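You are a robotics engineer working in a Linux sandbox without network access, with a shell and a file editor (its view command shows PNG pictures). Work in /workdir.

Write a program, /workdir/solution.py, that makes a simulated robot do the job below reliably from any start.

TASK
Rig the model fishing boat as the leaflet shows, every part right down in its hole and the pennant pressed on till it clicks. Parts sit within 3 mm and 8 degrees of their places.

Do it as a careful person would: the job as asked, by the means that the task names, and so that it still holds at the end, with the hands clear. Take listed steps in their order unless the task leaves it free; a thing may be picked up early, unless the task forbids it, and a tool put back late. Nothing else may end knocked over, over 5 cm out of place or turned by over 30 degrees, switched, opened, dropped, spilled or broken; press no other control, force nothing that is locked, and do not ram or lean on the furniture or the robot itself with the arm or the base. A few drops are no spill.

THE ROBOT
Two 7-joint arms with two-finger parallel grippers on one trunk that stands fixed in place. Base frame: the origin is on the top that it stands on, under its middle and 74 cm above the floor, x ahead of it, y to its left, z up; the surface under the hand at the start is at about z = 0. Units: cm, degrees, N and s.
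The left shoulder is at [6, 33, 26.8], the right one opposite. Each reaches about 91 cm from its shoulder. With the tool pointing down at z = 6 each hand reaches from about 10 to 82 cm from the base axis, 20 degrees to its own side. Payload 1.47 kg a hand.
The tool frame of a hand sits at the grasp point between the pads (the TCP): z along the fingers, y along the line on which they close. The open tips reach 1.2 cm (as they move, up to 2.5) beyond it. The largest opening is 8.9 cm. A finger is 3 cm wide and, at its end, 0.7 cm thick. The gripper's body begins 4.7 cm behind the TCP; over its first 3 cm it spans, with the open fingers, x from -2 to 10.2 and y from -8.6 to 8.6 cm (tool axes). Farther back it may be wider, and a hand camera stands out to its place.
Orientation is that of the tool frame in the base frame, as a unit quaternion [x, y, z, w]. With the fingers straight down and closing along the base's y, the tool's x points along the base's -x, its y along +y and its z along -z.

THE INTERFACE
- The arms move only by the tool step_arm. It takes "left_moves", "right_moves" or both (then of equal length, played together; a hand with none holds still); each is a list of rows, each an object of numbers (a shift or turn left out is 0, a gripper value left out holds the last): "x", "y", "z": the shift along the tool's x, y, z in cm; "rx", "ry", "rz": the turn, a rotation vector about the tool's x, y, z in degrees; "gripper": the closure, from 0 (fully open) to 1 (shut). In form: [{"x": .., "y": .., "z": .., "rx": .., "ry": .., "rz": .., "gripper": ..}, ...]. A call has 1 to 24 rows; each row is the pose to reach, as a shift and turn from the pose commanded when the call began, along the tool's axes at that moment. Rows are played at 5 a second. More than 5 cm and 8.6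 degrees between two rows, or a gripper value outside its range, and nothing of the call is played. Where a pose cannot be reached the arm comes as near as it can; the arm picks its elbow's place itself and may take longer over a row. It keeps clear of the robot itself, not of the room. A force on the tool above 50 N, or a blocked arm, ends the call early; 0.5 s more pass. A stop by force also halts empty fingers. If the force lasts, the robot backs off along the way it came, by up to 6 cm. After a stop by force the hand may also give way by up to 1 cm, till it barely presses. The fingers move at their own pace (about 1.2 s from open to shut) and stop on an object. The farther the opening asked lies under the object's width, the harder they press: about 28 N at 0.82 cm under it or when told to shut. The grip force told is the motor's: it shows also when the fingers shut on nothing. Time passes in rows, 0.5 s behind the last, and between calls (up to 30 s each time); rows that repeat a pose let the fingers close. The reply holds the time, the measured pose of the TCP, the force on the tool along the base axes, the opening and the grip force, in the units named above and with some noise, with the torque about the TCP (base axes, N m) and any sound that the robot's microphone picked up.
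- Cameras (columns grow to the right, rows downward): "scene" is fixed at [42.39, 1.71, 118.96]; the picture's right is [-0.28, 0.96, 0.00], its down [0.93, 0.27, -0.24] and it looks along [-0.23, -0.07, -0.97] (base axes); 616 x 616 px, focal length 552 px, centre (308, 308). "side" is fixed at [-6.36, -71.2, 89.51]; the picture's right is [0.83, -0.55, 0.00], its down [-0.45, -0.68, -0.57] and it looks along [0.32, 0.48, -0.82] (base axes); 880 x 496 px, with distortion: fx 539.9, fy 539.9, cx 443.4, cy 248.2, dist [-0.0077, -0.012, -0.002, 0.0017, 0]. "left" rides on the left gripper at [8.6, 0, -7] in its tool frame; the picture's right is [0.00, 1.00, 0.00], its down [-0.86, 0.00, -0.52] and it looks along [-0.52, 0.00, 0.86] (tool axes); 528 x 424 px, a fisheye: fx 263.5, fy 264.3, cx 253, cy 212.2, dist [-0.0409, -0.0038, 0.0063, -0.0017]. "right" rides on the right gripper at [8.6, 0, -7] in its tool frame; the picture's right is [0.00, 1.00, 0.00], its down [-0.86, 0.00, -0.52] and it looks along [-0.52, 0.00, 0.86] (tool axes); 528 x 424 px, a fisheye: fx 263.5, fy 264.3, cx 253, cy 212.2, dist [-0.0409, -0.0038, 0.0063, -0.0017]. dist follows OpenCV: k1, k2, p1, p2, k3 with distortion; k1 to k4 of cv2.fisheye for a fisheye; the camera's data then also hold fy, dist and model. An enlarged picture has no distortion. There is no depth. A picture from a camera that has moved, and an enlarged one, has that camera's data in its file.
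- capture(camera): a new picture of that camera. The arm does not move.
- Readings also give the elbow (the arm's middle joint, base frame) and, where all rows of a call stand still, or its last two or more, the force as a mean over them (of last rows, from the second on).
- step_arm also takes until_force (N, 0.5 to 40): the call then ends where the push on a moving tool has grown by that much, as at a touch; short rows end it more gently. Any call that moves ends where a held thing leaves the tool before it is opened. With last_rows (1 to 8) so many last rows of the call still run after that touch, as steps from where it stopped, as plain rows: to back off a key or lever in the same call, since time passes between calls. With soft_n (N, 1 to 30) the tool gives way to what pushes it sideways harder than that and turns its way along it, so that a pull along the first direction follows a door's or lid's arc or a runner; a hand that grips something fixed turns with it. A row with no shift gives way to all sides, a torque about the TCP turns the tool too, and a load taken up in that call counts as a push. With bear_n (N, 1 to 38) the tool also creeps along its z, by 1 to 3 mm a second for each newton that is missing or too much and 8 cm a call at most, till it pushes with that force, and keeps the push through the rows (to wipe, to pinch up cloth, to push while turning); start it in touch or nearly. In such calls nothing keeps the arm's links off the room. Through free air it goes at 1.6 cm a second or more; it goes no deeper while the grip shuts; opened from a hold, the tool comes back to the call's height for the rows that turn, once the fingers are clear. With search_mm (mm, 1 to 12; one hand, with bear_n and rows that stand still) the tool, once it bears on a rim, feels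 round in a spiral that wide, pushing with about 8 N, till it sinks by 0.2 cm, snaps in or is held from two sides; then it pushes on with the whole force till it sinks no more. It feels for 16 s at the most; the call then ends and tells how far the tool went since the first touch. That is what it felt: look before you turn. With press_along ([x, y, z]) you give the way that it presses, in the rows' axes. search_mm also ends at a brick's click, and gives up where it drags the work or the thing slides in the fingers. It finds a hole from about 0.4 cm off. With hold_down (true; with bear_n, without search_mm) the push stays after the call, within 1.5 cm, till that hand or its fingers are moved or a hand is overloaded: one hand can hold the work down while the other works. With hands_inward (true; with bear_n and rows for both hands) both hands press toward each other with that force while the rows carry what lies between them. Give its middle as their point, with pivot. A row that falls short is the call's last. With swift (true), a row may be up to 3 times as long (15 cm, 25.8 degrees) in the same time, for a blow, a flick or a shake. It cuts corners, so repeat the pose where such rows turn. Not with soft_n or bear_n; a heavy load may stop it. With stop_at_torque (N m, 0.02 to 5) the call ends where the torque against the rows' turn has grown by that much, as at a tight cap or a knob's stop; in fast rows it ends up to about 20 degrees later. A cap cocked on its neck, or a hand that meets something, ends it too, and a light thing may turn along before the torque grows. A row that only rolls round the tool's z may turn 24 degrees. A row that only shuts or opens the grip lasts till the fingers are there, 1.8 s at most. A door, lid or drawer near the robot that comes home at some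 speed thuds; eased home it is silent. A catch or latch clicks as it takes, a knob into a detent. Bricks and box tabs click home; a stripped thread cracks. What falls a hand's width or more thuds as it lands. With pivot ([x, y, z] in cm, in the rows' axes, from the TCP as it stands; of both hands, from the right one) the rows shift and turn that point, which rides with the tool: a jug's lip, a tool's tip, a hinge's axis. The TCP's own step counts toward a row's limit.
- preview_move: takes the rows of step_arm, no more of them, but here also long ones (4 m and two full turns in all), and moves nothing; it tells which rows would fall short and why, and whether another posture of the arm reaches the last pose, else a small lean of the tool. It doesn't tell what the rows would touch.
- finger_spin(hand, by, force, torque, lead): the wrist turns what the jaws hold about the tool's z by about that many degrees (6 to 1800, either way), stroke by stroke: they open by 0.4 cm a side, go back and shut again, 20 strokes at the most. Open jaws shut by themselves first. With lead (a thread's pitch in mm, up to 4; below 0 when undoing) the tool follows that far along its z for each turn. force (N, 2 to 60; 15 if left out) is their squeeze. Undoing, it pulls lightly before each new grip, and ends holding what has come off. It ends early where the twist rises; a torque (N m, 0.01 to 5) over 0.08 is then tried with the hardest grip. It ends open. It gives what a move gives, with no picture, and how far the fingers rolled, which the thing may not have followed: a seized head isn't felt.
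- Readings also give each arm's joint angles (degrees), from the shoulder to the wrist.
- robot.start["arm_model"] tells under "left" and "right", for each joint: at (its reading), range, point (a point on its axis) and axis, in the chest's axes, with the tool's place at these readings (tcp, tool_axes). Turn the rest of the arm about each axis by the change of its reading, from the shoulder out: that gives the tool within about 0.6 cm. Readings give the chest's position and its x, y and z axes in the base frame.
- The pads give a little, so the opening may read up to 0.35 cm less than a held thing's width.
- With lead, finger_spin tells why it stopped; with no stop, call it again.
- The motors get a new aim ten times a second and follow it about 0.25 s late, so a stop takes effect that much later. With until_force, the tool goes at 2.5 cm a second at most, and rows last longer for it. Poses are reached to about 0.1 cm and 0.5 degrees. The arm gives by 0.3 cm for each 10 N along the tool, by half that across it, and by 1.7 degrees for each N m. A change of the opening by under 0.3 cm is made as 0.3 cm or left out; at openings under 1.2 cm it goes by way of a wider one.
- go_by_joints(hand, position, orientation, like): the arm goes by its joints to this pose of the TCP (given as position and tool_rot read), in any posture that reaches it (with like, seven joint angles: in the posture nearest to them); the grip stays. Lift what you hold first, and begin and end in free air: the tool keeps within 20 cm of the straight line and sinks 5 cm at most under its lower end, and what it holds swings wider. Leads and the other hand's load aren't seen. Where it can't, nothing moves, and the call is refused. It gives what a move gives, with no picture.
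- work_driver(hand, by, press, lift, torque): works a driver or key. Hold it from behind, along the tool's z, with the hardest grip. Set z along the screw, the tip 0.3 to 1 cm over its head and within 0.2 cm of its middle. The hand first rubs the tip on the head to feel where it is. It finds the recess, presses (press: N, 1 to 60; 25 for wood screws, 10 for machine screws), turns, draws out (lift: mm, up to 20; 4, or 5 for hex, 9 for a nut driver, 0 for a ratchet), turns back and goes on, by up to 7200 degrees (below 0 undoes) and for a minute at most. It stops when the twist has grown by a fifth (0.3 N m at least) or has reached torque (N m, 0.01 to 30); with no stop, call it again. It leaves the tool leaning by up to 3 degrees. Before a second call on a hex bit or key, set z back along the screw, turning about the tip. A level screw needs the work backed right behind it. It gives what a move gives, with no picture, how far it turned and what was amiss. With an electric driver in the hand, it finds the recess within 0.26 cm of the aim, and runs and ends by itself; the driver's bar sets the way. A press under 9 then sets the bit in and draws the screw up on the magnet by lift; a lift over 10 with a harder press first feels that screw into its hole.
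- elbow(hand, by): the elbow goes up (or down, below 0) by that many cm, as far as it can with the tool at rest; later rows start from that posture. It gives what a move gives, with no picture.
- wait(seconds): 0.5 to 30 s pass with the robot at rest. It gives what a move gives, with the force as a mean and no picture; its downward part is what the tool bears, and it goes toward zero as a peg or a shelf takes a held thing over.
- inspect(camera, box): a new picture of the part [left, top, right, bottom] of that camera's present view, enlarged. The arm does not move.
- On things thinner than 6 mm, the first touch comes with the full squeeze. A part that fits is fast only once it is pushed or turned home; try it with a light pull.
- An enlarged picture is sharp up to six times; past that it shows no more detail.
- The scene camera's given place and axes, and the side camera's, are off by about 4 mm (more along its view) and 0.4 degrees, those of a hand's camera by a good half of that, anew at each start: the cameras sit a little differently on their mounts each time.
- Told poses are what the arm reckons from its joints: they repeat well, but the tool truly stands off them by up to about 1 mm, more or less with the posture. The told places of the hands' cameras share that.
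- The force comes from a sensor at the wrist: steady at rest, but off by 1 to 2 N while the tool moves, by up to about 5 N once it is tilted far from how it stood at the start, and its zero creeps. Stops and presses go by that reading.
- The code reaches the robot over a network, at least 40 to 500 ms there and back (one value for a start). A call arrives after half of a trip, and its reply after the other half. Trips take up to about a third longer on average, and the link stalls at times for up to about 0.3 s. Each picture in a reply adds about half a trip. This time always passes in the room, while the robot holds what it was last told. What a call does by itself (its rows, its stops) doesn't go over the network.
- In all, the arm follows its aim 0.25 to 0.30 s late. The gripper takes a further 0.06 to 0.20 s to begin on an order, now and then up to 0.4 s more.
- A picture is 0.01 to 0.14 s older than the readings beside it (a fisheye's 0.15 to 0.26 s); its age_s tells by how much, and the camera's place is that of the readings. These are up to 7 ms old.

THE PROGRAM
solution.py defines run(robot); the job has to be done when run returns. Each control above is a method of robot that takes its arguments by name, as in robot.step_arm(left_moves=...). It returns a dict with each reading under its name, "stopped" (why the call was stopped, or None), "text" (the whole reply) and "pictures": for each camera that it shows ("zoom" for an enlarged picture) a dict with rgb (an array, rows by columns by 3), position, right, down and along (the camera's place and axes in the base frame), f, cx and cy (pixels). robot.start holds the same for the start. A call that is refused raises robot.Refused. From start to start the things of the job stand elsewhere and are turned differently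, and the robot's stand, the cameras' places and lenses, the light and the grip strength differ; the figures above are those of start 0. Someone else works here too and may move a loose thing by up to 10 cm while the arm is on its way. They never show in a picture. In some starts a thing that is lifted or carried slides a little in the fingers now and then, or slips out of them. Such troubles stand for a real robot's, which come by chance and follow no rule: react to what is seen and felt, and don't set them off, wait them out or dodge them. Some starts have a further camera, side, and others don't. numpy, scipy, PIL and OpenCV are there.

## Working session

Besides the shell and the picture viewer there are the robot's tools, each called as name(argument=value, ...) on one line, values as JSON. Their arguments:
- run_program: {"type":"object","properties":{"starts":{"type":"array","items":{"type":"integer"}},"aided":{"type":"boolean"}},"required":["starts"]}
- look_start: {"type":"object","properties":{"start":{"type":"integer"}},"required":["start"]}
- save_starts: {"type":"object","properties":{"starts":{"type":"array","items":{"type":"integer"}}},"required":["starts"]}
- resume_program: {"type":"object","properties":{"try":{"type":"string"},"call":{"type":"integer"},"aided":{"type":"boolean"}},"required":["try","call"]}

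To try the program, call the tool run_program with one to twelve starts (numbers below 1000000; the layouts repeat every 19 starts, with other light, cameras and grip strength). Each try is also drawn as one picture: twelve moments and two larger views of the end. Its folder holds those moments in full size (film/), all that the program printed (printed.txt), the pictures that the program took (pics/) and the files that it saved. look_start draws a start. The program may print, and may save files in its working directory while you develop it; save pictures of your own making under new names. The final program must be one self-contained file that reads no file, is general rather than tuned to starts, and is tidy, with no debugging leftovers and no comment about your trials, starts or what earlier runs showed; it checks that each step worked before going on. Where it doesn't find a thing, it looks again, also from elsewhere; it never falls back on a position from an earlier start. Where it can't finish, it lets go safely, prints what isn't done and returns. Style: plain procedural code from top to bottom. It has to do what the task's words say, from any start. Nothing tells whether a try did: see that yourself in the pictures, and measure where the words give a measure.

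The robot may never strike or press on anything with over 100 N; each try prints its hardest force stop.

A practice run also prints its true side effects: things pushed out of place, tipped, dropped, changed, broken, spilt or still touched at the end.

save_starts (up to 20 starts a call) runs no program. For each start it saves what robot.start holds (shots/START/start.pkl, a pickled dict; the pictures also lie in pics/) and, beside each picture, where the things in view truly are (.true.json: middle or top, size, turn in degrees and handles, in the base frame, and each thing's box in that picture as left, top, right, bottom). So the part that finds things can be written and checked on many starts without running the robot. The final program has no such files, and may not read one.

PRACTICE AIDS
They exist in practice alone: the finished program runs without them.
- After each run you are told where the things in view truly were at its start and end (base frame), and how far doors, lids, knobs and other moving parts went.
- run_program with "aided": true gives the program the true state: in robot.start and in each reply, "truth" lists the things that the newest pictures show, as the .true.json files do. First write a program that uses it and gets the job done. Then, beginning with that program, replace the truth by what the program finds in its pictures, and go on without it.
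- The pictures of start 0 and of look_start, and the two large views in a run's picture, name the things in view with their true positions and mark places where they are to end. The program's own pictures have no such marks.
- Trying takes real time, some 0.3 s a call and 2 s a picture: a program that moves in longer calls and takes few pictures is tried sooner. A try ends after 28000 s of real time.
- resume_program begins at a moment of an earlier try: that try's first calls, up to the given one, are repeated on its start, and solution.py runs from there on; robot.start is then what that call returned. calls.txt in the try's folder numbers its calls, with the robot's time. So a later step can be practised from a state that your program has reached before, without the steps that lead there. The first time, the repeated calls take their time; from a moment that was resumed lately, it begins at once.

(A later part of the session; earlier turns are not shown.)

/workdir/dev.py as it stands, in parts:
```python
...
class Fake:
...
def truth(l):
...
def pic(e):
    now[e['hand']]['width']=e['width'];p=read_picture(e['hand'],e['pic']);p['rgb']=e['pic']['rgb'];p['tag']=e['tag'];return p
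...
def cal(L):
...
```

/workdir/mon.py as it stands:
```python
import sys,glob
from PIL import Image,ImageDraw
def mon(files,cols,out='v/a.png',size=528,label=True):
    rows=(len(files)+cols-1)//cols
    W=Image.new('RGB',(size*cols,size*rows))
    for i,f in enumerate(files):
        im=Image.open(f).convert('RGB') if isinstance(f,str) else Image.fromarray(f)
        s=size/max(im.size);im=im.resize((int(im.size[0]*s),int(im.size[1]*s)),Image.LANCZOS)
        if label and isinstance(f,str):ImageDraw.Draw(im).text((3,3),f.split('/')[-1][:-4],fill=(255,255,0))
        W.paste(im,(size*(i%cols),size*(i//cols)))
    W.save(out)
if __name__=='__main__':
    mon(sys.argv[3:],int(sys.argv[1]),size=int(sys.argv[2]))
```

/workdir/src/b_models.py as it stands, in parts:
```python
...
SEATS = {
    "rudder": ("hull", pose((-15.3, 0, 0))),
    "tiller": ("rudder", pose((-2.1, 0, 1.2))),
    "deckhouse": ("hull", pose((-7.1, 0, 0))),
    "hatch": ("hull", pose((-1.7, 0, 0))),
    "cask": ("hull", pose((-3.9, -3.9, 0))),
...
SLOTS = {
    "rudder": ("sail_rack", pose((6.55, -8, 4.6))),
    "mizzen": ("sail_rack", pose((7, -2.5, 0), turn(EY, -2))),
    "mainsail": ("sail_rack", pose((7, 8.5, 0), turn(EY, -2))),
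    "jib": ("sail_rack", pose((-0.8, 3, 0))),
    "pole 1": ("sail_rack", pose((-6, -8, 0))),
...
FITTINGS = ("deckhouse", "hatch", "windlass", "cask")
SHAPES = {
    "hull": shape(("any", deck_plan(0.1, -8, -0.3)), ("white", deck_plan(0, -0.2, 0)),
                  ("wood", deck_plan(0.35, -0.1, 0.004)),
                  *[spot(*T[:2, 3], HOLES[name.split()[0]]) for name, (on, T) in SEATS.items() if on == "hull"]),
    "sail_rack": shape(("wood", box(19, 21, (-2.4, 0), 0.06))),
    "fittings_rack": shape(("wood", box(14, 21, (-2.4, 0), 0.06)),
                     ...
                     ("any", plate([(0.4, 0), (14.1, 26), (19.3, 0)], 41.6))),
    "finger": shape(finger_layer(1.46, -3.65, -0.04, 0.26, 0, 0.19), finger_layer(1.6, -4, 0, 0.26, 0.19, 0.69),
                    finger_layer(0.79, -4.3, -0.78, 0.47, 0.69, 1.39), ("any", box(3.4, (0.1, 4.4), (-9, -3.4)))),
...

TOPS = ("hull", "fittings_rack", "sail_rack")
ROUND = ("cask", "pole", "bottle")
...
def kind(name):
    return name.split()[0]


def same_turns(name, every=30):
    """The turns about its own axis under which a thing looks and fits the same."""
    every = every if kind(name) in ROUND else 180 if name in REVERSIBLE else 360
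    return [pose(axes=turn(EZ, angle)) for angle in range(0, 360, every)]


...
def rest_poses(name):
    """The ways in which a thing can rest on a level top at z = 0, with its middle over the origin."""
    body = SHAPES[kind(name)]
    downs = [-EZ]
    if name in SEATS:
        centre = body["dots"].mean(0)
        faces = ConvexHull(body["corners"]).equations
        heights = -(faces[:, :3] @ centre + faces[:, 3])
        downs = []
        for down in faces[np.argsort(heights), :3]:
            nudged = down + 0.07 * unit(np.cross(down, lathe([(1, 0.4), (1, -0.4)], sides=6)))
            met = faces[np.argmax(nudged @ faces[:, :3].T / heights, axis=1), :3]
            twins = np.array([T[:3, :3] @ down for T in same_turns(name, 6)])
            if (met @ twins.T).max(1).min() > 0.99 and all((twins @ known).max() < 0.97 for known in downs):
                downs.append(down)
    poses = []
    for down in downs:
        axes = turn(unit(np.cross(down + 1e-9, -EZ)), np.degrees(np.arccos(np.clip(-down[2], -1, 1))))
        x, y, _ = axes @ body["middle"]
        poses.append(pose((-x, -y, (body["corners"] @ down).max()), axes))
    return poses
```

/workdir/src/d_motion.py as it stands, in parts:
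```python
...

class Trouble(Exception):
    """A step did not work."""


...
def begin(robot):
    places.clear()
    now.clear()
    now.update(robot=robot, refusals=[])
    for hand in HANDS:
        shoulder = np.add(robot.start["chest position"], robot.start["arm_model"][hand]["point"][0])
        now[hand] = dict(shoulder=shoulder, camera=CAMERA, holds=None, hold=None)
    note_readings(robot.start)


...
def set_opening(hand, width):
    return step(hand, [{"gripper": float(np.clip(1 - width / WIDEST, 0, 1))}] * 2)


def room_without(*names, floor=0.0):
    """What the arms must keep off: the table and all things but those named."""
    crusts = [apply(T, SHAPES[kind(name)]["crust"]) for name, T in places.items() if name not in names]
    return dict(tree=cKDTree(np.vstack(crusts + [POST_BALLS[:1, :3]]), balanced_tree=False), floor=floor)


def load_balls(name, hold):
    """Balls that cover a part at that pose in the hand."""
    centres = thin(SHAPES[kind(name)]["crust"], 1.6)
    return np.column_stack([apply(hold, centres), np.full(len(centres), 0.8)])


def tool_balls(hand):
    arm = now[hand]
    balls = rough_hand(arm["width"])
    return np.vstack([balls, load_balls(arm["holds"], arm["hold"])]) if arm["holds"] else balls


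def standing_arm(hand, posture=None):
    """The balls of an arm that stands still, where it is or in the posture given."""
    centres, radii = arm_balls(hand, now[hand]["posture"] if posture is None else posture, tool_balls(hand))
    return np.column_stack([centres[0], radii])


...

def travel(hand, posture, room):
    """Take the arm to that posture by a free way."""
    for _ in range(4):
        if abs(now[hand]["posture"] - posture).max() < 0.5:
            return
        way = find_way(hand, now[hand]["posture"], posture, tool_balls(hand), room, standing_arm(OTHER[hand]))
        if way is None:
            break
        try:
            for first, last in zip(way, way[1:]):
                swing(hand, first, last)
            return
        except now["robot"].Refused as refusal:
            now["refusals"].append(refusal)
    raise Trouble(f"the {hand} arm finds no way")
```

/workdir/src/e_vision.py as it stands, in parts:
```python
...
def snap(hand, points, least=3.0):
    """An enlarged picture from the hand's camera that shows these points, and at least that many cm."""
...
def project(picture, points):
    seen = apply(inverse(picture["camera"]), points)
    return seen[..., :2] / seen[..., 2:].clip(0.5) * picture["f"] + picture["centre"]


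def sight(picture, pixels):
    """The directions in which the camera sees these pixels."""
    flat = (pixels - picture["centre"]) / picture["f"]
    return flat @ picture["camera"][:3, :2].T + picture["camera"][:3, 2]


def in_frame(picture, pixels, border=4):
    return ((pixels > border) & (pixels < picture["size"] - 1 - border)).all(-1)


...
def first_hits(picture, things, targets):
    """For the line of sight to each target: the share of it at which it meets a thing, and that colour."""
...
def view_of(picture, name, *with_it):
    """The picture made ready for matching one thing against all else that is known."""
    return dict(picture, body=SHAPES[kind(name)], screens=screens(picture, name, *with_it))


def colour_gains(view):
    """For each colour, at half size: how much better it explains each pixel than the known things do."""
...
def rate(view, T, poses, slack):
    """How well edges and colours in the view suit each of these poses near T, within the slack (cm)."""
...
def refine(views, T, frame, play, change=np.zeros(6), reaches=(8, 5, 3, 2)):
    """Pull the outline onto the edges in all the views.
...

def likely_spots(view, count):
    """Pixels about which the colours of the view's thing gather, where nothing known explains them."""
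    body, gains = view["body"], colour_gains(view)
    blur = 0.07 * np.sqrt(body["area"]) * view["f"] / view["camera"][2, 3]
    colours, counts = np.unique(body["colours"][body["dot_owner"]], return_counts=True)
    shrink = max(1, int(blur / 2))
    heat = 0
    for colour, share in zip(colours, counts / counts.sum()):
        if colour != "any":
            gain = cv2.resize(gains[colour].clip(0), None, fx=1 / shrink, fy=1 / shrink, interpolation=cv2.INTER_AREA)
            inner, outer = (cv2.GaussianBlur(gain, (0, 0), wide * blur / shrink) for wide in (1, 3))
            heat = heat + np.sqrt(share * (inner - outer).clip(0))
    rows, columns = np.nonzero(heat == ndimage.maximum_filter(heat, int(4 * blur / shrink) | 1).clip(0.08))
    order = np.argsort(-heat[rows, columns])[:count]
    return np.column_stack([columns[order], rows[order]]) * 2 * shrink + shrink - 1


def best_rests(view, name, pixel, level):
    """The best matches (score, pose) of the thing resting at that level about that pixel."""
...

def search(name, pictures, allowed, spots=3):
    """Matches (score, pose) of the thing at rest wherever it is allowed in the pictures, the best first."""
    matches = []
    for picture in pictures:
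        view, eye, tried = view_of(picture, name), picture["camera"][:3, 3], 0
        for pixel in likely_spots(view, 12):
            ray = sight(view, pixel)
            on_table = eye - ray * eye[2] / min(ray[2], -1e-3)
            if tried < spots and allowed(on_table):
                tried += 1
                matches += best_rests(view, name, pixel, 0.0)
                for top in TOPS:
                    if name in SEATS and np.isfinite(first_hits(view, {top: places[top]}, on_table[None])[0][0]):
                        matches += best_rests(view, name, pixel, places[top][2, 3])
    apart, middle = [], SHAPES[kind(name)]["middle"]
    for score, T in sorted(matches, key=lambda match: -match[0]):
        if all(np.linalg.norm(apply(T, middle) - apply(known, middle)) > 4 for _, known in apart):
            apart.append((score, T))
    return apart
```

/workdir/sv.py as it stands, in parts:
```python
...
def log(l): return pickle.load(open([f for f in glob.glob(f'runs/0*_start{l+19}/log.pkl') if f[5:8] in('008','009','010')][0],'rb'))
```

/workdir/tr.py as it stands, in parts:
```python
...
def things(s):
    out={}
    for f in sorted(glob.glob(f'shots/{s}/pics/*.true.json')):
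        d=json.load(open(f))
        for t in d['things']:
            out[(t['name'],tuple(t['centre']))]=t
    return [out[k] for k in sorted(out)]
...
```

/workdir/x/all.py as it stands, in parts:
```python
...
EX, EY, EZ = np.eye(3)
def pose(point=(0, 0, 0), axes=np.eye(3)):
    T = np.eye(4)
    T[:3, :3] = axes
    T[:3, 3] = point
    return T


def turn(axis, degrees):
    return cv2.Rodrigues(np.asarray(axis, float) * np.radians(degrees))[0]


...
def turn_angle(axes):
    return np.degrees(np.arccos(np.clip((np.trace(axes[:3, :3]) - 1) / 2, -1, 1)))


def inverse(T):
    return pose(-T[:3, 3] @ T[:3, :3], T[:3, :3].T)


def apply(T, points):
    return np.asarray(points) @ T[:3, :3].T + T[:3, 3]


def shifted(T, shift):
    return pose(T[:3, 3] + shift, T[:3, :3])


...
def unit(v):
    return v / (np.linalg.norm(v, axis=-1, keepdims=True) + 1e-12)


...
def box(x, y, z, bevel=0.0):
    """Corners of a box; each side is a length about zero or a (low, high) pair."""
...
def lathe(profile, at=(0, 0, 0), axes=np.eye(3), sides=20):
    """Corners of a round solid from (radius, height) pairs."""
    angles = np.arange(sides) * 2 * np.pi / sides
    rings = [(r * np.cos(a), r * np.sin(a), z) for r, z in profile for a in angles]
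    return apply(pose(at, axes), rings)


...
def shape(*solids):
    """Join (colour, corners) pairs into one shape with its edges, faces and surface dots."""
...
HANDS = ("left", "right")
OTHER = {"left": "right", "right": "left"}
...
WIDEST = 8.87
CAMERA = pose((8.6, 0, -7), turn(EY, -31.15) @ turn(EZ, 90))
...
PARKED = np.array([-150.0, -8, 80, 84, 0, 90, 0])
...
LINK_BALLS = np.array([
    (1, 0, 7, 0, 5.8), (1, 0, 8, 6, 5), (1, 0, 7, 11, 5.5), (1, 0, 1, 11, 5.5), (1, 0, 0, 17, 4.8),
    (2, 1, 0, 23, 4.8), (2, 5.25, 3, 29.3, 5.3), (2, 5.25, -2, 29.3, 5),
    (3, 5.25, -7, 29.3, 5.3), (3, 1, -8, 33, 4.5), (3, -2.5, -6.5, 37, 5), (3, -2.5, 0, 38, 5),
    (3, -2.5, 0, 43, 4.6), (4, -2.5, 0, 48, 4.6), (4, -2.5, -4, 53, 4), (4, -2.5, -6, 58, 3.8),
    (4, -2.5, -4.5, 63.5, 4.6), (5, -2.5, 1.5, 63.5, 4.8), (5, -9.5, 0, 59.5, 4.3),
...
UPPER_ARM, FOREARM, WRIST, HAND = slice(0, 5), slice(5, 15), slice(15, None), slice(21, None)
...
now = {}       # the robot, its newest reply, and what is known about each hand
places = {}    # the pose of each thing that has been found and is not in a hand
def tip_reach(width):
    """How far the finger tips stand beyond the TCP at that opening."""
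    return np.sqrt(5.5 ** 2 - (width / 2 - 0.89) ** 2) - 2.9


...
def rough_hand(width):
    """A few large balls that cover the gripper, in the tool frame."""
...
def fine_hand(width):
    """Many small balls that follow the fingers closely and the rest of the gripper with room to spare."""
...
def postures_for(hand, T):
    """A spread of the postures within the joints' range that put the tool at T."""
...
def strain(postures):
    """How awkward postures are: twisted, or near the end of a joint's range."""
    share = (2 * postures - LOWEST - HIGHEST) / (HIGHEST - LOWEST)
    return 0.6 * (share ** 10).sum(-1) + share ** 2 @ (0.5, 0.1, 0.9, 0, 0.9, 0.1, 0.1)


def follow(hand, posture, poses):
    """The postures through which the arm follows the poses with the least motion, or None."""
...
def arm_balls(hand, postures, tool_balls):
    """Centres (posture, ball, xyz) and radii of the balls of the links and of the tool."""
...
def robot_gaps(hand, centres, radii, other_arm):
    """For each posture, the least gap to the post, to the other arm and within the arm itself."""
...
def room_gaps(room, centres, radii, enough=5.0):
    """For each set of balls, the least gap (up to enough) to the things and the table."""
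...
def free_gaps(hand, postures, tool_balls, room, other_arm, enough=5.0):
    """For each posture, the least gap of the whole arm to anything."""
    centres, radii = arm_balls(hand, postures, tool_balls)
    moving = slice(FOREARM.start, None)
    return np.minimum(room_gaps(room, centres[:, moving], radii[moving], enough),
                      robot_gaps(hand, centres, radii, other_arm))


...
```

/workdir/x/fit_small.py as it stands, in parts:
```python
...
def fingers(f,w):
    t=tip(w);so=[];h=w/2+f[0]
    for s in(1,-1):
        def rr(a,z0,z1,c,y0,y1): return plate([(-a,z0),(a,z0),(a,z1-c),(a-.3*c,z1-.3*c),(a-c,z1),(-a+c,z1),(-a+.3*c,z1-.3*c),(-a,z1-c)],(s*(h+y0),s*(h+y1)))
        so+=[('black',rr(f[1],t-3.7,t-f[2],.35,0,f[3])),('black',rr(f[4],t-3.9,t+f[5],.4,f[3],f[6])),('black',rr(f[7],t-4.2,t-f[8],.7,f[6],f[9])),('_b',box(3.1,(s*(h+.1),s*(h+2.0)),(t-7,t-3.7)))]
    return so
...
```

View /workdir/v/a.png

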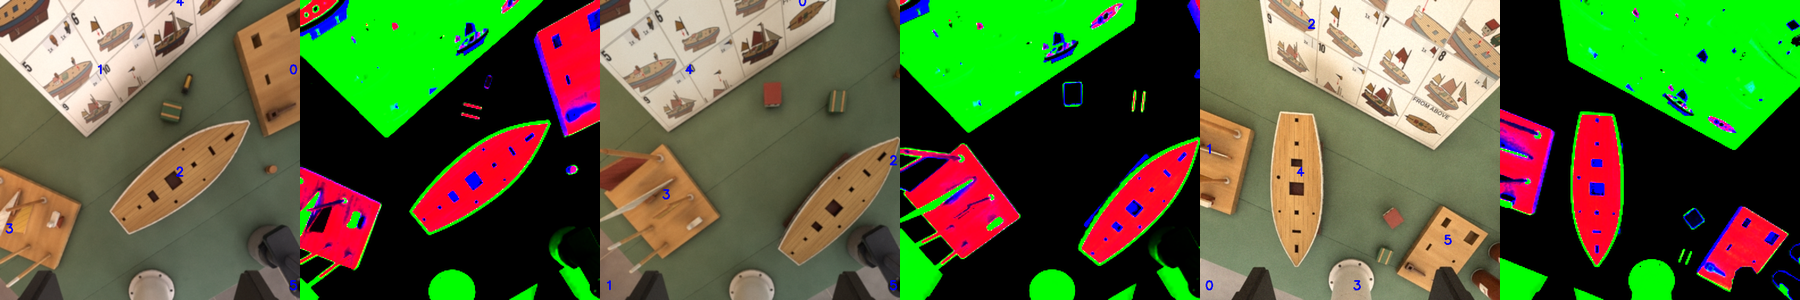

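```bash
cd /workdir && python3 - <<'E'
s=open('src/e_vision.py').read()
s=s.replace('''            inner, outer = (cv2.GaussianBlur(gain, (0, 0), wide * blur / shrink) for wide in (1, 3))
            heat = heat + np.sqrt(share * (inner - outer).clip(0))''','''            inner, outer = (ndimage.gaussian_filter(gain, wide * blur / shrink, mode="constant") for wide in (1, 3))
            telling = 0.1 if colour in ("white", "black") else 1
            heat = heat + np.sqrt(telling * share * (inner - outer).clip(0))''').replace(".clip(0.08))",".clip(0.05))")
i=s.index('def search(');j=s.index('    apart, middle = []')
s=s[:i]+'''def search(name, pictures, allowed, spots):
    """Matches (score, pose) of the thing at rest at the likeliest spots that are allowed, the best first."""
    seeds = []
    for picture in pictures:
        view, eye = view_of(picture, name), picture["camera"][:3, 3]
        for heat, pixel in likely_spots(view):
            ray = sight(view, pixel)
            on_table = eye - ray * eye[2] / min(ray[2], -1e-3)
            if allowed(on_table):
                seeds.append((heat, view, pixel, on_table))
    matches = []
    for _, view, pixel, on_table in sorted(seeds, key=lambda seed: -seed[0])[:spots]:
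        matches += best_rests(view, name, pixel, 0.0)
        for top in TOPS if name in SEATS else ():
            if np.isfinite(first_hits(view, {top: places[top]}, on_table[None])[0][0]):
                matches += best_rests(view, name, pixel, places[top][2, 3])
'''+s[j:]
s=s.replace("def likely_spots(view, count):","def likely_spots(view):").replace('''    order = np.argsort(-heat[rows, columns])[:count]
    return np.column_stack([columns[order], rows[order]]) * 2 * shrink + shrink - 1''','''    return zip(heat[rows, columns], np.column_stack([columns, rows]) * 2 * shrink + shrink - 1)''').replace('"""Pixels about which the colours of the view\'s thing gather, where nothing known explains them."""','"""Spots (strength, pixel) at which the colours of the view\'s thing gather unexplained."""')
open('src/e_vision.py','w').write(s)
s=open('src/b_models.py').read()
s=s.replace('''    "finger": shape(''','''    "clutter": shape(("any", box((-12, 45), (-16, -6), (0, 17))), ("any", box((-12, 45), (-80, -16), (0, 25))),
                     ("any", box((27, 45), (-16, -6), (0, 27)))),
    "foot": shape(("any", lathe([(6.4, 0), (6.4, 1.5)])), ("any", lathe([(4.8, 0), (4.8, 20)]))),
    "post": shape(("any", lathe([(4.8, 0), (4.8, 12)])), ("any", box((-11, 6), 6, (9, 12)))),
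    "finger": shape(''')
s=s.replace('''    for down in downs:
        axes =''','''    for down in downs:
        if kind(name) in ROUND:
            down = np.array([0, np.hypot(*down[:2]), down[2]])
        axes =''')
s=s.replace('''TOPS = (''','''# Where the pads may take a part: the point between them, the headings of the line on which
# they close, the part's width there, and how much less that grip is liked.
ACROSS, LENGTHWISE, ANY_WAY = (90, 270), (0, 180), range(0, 360, 30)
GRIPS = {
    "rudder": [((-0.9, 0, 0.95), ACROSS, 1.2, 0), ((-1.1, 0, 0.9), LENGTHWISE, 3.4, 1)],
    "tiller": [((0, 0, 0.95), ACROSS, 1.8, 0)] + [((2.05, y, 0.7), LENGTHWISE, 5.9, 2) for y in (-0.35, 0.35)],
    "deckhouse": [((0, 0, 2.4), LENGTHWISE, 3.6, 0), ((0, 0, 2.4), ACROSS, 4, 0)],
    "hatch": [((0, 0, 0.95), LENGTHWISE, 3.6, 0), ((0, 0, 0.95), ACROSS, 4.05, 0)],
    "cask": [((0, 0, 1.4), ANY_WAY, 1.89, 0)],
    "windlass": [((0, 0, 1.7), ACROSS, 3.1, 0), ((0, 0, 1.7), LENGTHWISE, 1.2, 1)],
    "mizzen": [((0, 0, 10), ACROSS, 0.7, 0), ((0, 0, 12.6), ANY_WAY, 0.67, 0.4)],
    "mainsail": [((0, 0, 15.8), ACROSS, 0.88, 0), ((0, 0, 17), ANY_WAY, 0.87, 0.3)],
    "jib": [((0, 0, 0.95), ACROSS, 1.4, 0), ((0, 0, 6.6), ACROSS, 0.2, 0)]
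    + [((0, y, 0.7), LENGTHWISE, 3, 2) for y in (-0.62, 0.62)],
    "pole": [((0, 0, 12.8), ANY_WAY, 0.72, 0), ((0, 0, 14.8), ANY_WAY, 0.7, 0.3)],
    "pennant": [((0, 0, 1.3), ACROSS, 1.29, 0), ((0, 0, 1.3), (60, 120, 240, 300), 1.29, 0.5)]
    + [((-1.48, y, 1), LENGTHWISE, 4.25, 2) for y in (-0.2, 0.2)]}

# How far each part goes in from the first touch.
STROKES = {"rudder": 1.4, "tiller": 1.5, "deckhouse": 1.2, "hatch": 1.0, "cask": 1.2, "windlass": 1.2,
           "mizzen": 1.8, "mainsail": 1.8, "jib": 1.8, "pole": 1.8, "pennant": 1.2}

TOPS = (''')
open('src/b_models.py','w').write(s)
s=open('src/d_motion.py').read()
s+='''def park(hand):
    if abs(now[hand]["posture"] - PARKED).max() > 10:
        travel(hand, PARKED)


def go(hand, posture):
    """Clear the other arm away and take this one to the posture."""
    park(OTHER[hand])
    travel(hand, posture)


'''
s=s.replace("def travel(hand, posture, room):","def travel(hand, posture):").replace('''by a free way."""
''','''by a free way."""
    room = room_without()
''').replace("def room_without(*names, floor=0.0):","def room_without(*names):").replace("floor=floor)",'floor=now["floor"])').replace("now.update(robot=robot, refusals=[])","now.update(robot=robot, refusals=[], floor=TALLEST, seated=[])").replace('''

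class Trouble''','''
TALLEST = 27.0    # the arms stay above this height until they have seen what stands on the table


class Trouble''')
open('src/d_motion.py','w').write(s)
E
cat > src/f_finding.py <<'E'
# ---------------------------------------------------------------- finding things

SURE = 0.55    # the share of a thing's outline that must lie on edges for it to count as seen


def middle_of(name, T=None):
    return apply(places[name] if T is None else T, SHAPES[kind(name)]["middle"])


def corners_of(name, T=None):
    return apply(places[name] if T is None else T, SHAPES[kind(name)]["corners"])


def look_from(eyes, target, hands=HANDS):
    """Bring a hand's camera to the handiest of these points, facing the target; gives that hand."""
    room, choices = room_without(), []
    for hand in hands:
        postures = []
        for eye in eyes:
            along = unit(np.subtract(target, eye))
            across = unit(np.cross(along, EX))
            for roll in range(0, 360, 30):
                axes = np.column_stack([np.cross(across, along), across, along]) @ turn(EZ, roll) @ turn(EY, 16)
                postures.append(postures_for(hand, pose(eye - axes @ CAMERA[:3, 3], axes)))
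        postures = np.vstack(postures)
        costs = strain(postures) + abs(postures - now[hand]["posture"]).mean(1) / 200
        best = np.argsort(costs)[:300]
        if len(best):
            gaps = free_gaps(hand, postures[best], tool_balls(hand), room, standing_arm(OTHER[hand], PARKED))
            choices += [(costs[i], hand, postures[i]) for i in best[gaps > 3.5][:1]]
    if not choices:
        raise Trouble("no camera can be brought there")
    _, hand, posture = min(choices, key=lambda choice: choice[0])
    go(hand, posture)
    return hand


def calibrate(hand):
    """Find how the hand's camera truly sits from where it shows the fingers."""
    views = []
    for width, sides in ((2.0, (0,)), (WIDEST, (-5, 5))):
        set_opening(hand, width)
        for side in sides:
            picture = snap(hand, apply(now[hand]["tool"], (0.3, side, tip_reach(width) - 1.8)), 4.4)
            solids = [(colour, apply(inverse(picture["tool"]) @ T, points))
                      for name, T in picture["gripper"].items() for colour, points in SHAPES[kind(name)]["solids"]]
            views.append(dict(picture, camera=CAMERA, body=shape(*solids), screens={}))
    play = (0.25, 0.25, 0.5, 0.004, 0.004, 0.004)
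    results = [refine(views, np.eye(4), CAMERA, play, np.r_[0, 0, depth, 0, 0, 0], (60, 40, 25, 15, 8, 5, 3))
               for depth in (-1.5, 0, 1.5)]
    T, support = max(results, key=lambda result: result[1])
    if support > SURE:
        now[hand]["camera"] = inverse(T) @ CAMERA


def overview(ahead=32.0):
    """Pictures from above along the whole work area."""
    pictures = []
    for hand, sides in (("right", (-15, -45)), ("left", (45, 15, 75))):
        for side in sides:
            look_from([np.array([ahead, side, 55.0])], (32, side, 0), [hand])
            if now[hand]["camera"] is CAMERA and not now[hand]["holds"]:
                calibrate(hand)
            pictures.append(snap(hand, (32, side, 0), 57))
    return pictures


def find_leaflet(pictures):
    """The pose of the front edge of the large white board that stands behind the hull, or None."""
    grid = np.mgrid[30:80:0.5, -80:110:0.5, 0:1].transpose(1, 2, 3, 0)[:, :, 0]
    whiteness = np.full(grid.shape[:2], np.nan)
    for picture in pictures:
        white = cv2.morphologyEx(colour_gains(view_of(picture, "leaflet"))["white"], cv2.MORPH_CLOSE, np.ones((9, 9)))
        seen = cv2.remap(white, np.float32(project(picture, grid) / 2), None, cv2.INTER_NEAREST, borderValue=np.nan)
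        whiteness = np.fmin(whiteness, seen)
    labels, count = ndimage.label(ndimage.binary_opening(whiteness > 0.3, iterations=2))
    results, views = [], [view_of(picture, "leaflet") for picture in pictures]
    for label in range(1, count + 1):
        points = grid[labels == label]
        rim = points[ConvexHull(points[:, :2]).vertices]
        for a, b in zip(rim, np.roll(rim, 1, axis=0)):
            if b[1] - a[1] > max(8, abs(b[0] - a[0])):
                edge = pose(a, np.column_stack([np.cross(unit(b - a), EZ), unit(b - a), EZ]))
                local = apply(inverse(edge), points)
                front = local[local[:, 0] < 2, 1]
                if 34 < np.ptp(front) < 50:
                    edge = edge @ pose((0, (front.min() + front.max()) / 2, 0))
                    results.append(refine(views, edge, edge, (1, 2, 0.01, 0.001, 0.001, 0.05), reaches=(14, 8, 4, 3)))
    boards = [T for T, support in results if support > 0.3]
    return min(boards, key=lambda T: abs(T[1, 3] - places["hull"][1, 3]), default=None)


def on_table(point):
    return 0 < point[0] < 62


def in_work_area(point):
    """Whether a loose part may lie there: this side of the bottles and not behind the leaflet."""
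    if "leaflet" in places:
        behind, aside, _ = apply(inverse(places["leaflet"]), point)
        if behind > 3 and abs(aside) < 21:
            return False
    return -5 < point[0] < 75 and ("clutter" not in places or point[1] > places["clutter"][1, 3] - 8)


def find_large(name, pictures):
    """Find the hull or a rack; gives the pictures, with any more that it took."""
    for ahead in (22.0, 42.0, None):
        matches = search(name, pictures, on_table, 12)
        if matches and matches[0][0] > 1.0:
            places[name] = matches[0][1]
            return pictures
        if ahead:
            pictures = overview(ahead)
    raise Trouble(f"the {name.replace('_', ' ')} is nowhere to be seen")


def match_at(name, pictures, T):
    """How well the thing suits the best of the pictures at about that pose."""
    poses = np.array([shifted(T, shift) for shift in np.mgrid[-0.3:0.31:0.3, -0.3:0.31:0.3, 0:1].reshape(3, -1).T])
    return max((rate(view_of(picture, name), T, poses, 0.15).max() for picture in pictures
                if in_frame(picture, project(picture, middle_of(name, T)))), default=0)


def take_stock(pictures):
    """Note where everything on the table stands."""
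    places.update({"post": pose(), **{"foot " + hand: pose(now[hand]["shoulder"] * (1, 1, 0)) for hand in HANDS}})
    for name in TOPS:
        pictures = find_large(name, pictures)
    on_rack = {name: slot for name, (rack, slot) in SLOTS.items() if rack == "sail_rack"}
    places["sail_rack"] = max((places["sail_rack"] @ pose(axes=turn(EZ, angle)) for angle in (0, 180)),
                              key=lambda T: sum(match_at(name, pictures, T @ on_rack[name]) for name in on_rack))
    places.update({name: places[rack] @ slot for name, (rack, slot) in SLOTS.items() if name not in FITTINGS})
    leaflet = find_leaflet(pictures)
    if leaflet is not None:
        places["leaflet"] = leaflet
    bottles = [T for score, T in search("bottle", pictures, on_table, 14) if score > 0.72]
    places.update({f"bottle {number}": T for number, T in enumerate(bottles)})
    if bottles:
        places["clutter"] = pose(np.median(bottles, axis=0)[:3, 3])
    for name in FITTINGS:
        rack, slot = SLOTS[name]
        matches = [(match_at(name, pictures, places[rack] @ slot), places[rack] @ slot)]
        places[name] = max(matches + search(name, pictures, in_work_area, 4), key=lambda match: match[0])[1]
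    now["floor"] = 0.0


def open_views(name, target, distance):
    """Points at that distance from which a thing at the target is in plain sight, slantwise from above."""
    others = {other: T for other, T in places.items() if other != name}
    eyes = target + distance * lathe([(0.4, 0.92)], sides=8)
    marks = target + box(3, 3, (0, 1))
    hidden = np.array([np.mean(first_hits(dict(camera=pose(eye)), others, marks)[0] < 0.98) for eye in eyes])
    return eyes[hidden <= np.sort(hidden)[2]]


def confirm(name, target):
    """Look closely for a part about the target; tells whether it is there."""
    radius = SHAPES[kind(name)]["radius"]
    eyes = open_views(name, target, 30 + radius)
    hand = look_from(eyes, target)
    picture = snap(hand, target, 22 + 2 * radius)
    for _, T in search(name, [picture], in_work_area, 2):
        middle = middle_of(name, T)
        view = view_of(snap(hand, middle, 2.6 * radius), name)
        level = min((0, *(places[top][2, 3] for top in TOPS)), key=lambda z: abs(z - corners_of(name, T)[:, 2].min()))
        score, T = max(best_rests(view, name, project(view, middle), level), key=lambda match: match[0])
        if score > 0.85:
            places[name] = T
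            return True
    return False


def locate(name):
    """Find a part anew: first where it was seen last, then all over the table."""
    if name in places and confirm(name, middle_of(name)):
        return
    places.pop(name, None)
    for ahead in (32.0, 22.0, 42.0):
        for _, T in search(name, overview(ahead), in_work_area, 8)[:3]:
            if confirm(name, middle_of(name, T)):
                return
    raise Trouble(f"the {name} is nowhere to be seen")


E
cat > src/g_planning.py <<'E'
# ---------------------------------------------------------------- choosing grips

# How far the tips pass the grip point, and how far that point lies off the middle of the pads.
BITES = np.array([(depth, aside) for depth in (1.7, 1.1, 0.75, 0.45, 0.25) for aside in (0, -0.5, 0.5, -1, 1)])
BITE_COSTS = 0.35 / BITES[:, 0] + 0.5 * BITES[:, 1] ** 2 - 0.2


def hand_gaps(room, poses, balls, enough):
    """For each pose of the tool, the least gap between these balls of it and the room."""
    centres = balls[:, :3] @ poses[:, :3, :3].transpose(0, 2, 1) + poses[:, None, :3, 3]
    return room_gaps(room, centres, balls[:, 3], enough)


@functools.cache
def room_of(name):
    """The part alone, as something to keep off."""
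    return dict(tree=cKDTree(SHAPES[kind(name)]["crust"]), floor=-np.inf)


def grip_families(name):
    """Each way (cost, point, axes, width) to turn the tool for a grip, in the part's frame."""
    for point, headings, width, cost in GRIPS[kind(name)]:
        for angle in headings:
            for lean in range(-165, 181, 15):
                yield cost, point, turn(EZ, angle - 90) @ turn(EY, 180 + lean), width


def bite_poses(point, axes, width):
    return np.array([pose(point + axes @ (aside, 0, depth - tip_reach(width)), axes) for depth, aside in BITES])


def lean_cost(axes, steepest):
    """How unwelcome it is to lean the tool so; the camera may look down at most that far from upright."""
    lean = np.degrees(np.arccos(np.clip(-axes[2, 2], -1, 1)))
    slant = np.degrees(np.arccos(np.clip(axes[2] @ (0.6, 0, -0.8), -1, 1)))
    return np.inf if lean > 95 or slant > steepest else (lean / 65) ** 2 + 0.5 * (slant / steepest) ** 2


def leg(T, direction, gaps_at, wanted):
    """Tool poses from T in that direction, until gaps_at tells of the gap wanted or of the best there is."""
    poses = np.array([shifted(T, direction * distance) for distance in np.arange(1.5, 26, 1.5)])
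    gaps = gaps_at(poses)
    return poses[:max(3, 1 + np.argmax(gaps >= min(wanted, gaps.max())))]


def station(hand, name, T, hold, opening, room):
    """How the arm stands with the part at T, backs off empty and rises loaded; None if it cannot."""
    tool = T @ inverse(hold)
    rough, other_arm = rough_hand(opening), standing_arm(OTHER[hand], PARKED)

    def arm_costs(postures):
        centres, radii = arm_balls(hand, postures, rough)
        links = slice(FOREARM.start, len(LINK_BALLS))
        gaps = np.minimum(room_gaps(room, centres[:, links], radii[links]), robot_gaps(hand, centres, radii, other_arm))
        return np.where(gaps > 1.2, strain(postures) + 0.1 * (4.5 - gaps).clip(0) ** 2, np.inf)

    postures = postures_for(hand, tool)
    costs = arm_costs(postures) if len(postures) else np.array([np.inf])
    if np.isinf(costs.min()):
        return None
    back = leg(tool, -tool[:3, 2], lambda poses: np.minimum(
        hand_gaps(room, poses, rough, 2.5), hand_gaps(room_of(name), inverse(T) @ poses, rough, 2.5)), 2.5)
    up = leg(tool, EZ, lambda poses: hand_gaps(room, poses, np.vstack([rough, load_balls(name, hold)]), 4), 4)
    if hand_gaps(room, np.vstack([back, up]), fine_hand(opening), 0.3).min() < 0.15:
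        return None
    for choice in np.argsort(costs)[:min(8, np.isfinite(costs).sum())]:
        ways = follow(hand, postures[choice], back), follow(hand, postures[choice], up)
        if ways[0] is not None and ways[1] is not None:
            cost = max(costs[choice], arm_costs(np.vstack(ways)).max())
            if np.isfinite(cost):
                return dict(cost=cost, part=T, back=np.linalg.norm(back[-1, :3, 3] - tool[:3, 3]),
                            back_posture=ways[0][-1], up=up[-1, 2, 3] - tool[2, 3], up_posture=ways[1][-1])
    return None


def plan_carry(name, start, goals, patience=25):
    """The best hand, grip and postures that take the part from the start to one of the goals, or None."""
    room = room_without(name)
    families = list(grip_families(name))
    ends = [start, *goals]
    leans = np.array([[lean_cost(T[:3, :3] @ axes, 55 if end else 72) for end, T in enumerate(ends)]
                      for _, _, axes, _ in families])
    floors = np.array([family[0] for family in families])[:, None] + leans[:, :1] + leans[:, 1:]

    @functools.cache
    def bite_costs(family, end, slack):
        _, point, axes, width = families[family]
        poses = bite_poses(point, axes, width)
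        if end is None:
            gaps = [hand_gaps(room_of(name), poses, fine_hand(width + extra), 0.1) for extra in (0, slack)]
            return np.where(np.min(gaps, axis=0) > -0.03, BITE_COSTS + 0.6 / slack - 0.3, np.inf)
        gaps = hand_gaps(room, ends[end] @ poses, fine_hand(width + slack), 0.3)
        return np.where(gaps > 0.1, 2 * (0.3 - gaps), np.inf)

    @functools.cache
    def stand(hand, family, bite, end, slack):
        _, point, axes, width = families[family]
        return station(hand, name, ends[end], inverse(bite_poses(point, axes, width)[bite]), width + slack, room)

    best = dict(cost=np.inf)
    for family, goal in zip(*np.unravel_index(np.argsort(floors, axis=None), floors.shape)):
        if floors[family, goal] + 0.5 >= best["cost"] or patience <= 0:
            break
        slacks = (1.8, 0.9)
        costs = np.array([bite_costs(family, None, slack) + bite_costs(family, 0, slack) for slack in slacks])
        if np.isfinite(costs.min()):
            costs += floors[family, goal] + bite_costs(family, goal + 1, RELEASE)
        if costs.min() + 0.3 >= best["cost"]:
            continue
        wide, bite = np.unravel_index(costs.argmin(), costs.shape)
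        patience -= np.isfinite(best["cost"])
        for hand in HANDS:
            pick = stand(hand, family, bite, 0, slacks[wide])
            put = pick and stand(hand, family, bite, goal + 1, RELEASE)
            if put and costs.min() + pick["cost"] + put["cost"] < best["cost"]:
                _, point, axes, width = families[family]
                best = dict(cost=costs.min() + pick["cost"] + put["cost"], hand=hand, pick=pick, put=put, point=point,
                            hold=inverse(bite_poses(point, axes, width)[bite]), width=width, slack=slacks[wide])
    return best if np.isfinite(best["cost"]) else None


E
sed -i 's/^BITE_COSTS = .*/&\nRELEASE = 0.9    # how much wider than the part the fingers open to let go/' src/g_planning.py
cat > t.py <<'E'
from dev import *
import sys
def err(n,T,G):
    m=SHAPES[kind(n)]['middle'];return np.linalg.norm(apply(T,m)-apply(G,m)),min(turn_angle(inverse(G@S)@T) for S in same_turns(n,5))
for l in eval(sys.argv[1]):
    begin(Fake(l));L=log(l);tr=truth(l);cal(L);t0=time.time()
    P=[pic(e) for e in L if e['tag']=='survey']
    try:take_stock(P)
    except Exception as e: print(l,repr(e),list(places));continue
    lf=[t for t in things(l) if t['name']=='leaflet']
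    print(l,[(n,np.round(err(n,places[n],G),1)) for n,G in tr.items() if err(n,places[n],G)[0]>.7 or err(n,places[n],G)[1]>6],sum('bottle' in n for n in places),'leaflet' in places and (apply(places['leaflet'],(9.65,0,0))[:2]-(lf[0]['centre'][:2] if lf else 0)),f'{time.time()-t0:.0f}s',flush=True)
    pickle.dump(dict(places),open(f'x/places{l}.pkl','wb'))
E
cat > two.sh <<'E'
python3 $1 "range(0,19,2)" > v/o1.txt 2>&1 & python3 $1 "range(1,19,2)" > v/o2.txt 2>&1; wait; cat v/o1.txt v/o2.txt
E
sh two.sh t.py
```

```text
0 [('cask', array([  0.3, 179.9]))] 3 [60.24 -8.87] 19s
2 [] 3 [-0.03 -0.04] 19s
4 [('cask', array([  0.1, 179.9]))] 3 [-0.2  -0.27] 23s
6 [('hatch', array([  0.6, 179.9]))] 3 [55.67 50.1 ] 18s
8 [('cask', array([  0.8, 179.9]))] 3 [-0.17 -0.23] 21s
10 [] 3 [63.27 32.1 ] 23s
12 [('pennant', array([0.8, 0.1])), ('cask', array([  1.1, 179.9])), ('tiller', array([0.8, 0.1])), ('windlass', array([0.9, 1.5])), ('fittings_rack', array([0.8, 0.1]))] 3 [-0.18 -0.14] 24s
14 [] 3 [-0.12 -0.08] 23s
16 [('cask', array([  0.5, 179.9]))] 3 [61.23  4.72] 23s
18 [('cask', array([  0.4, 179.9]))] 3 [-0.03 -0.05] 24s
1 [('cask', array([  0.3, 179.9]))] 3 [ 0.05 -0.09] 22s
3 [('cask', array([  0.3, 179.9]))] 3 [ 0.09 -0.03] 16s
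5 [('cask', array([  0.4, 179.9]))] 3 [0.15 0.02] 18s
7 [('cask', array([  0.4, 179.9]))] 3 [-0.24  0.23] 25s
9 [('cask', array([  0.4, 179.9]))] 3 [0.02 0.01] 22s
11 [] 3 [63.93 18.86] 21s
13 [('cask', array([  0.4, 179.9]))] 3 [63.67 31.03] 21s
15 [('cask', array([  0.2, 179.9]))] 3 [-0.08  0.01] 24s
17 [('cask', array([  0.3, 179.9])), ('windlass', array([0.4, 8.1]))] 3 [-0.02 -0.01] 20s
```

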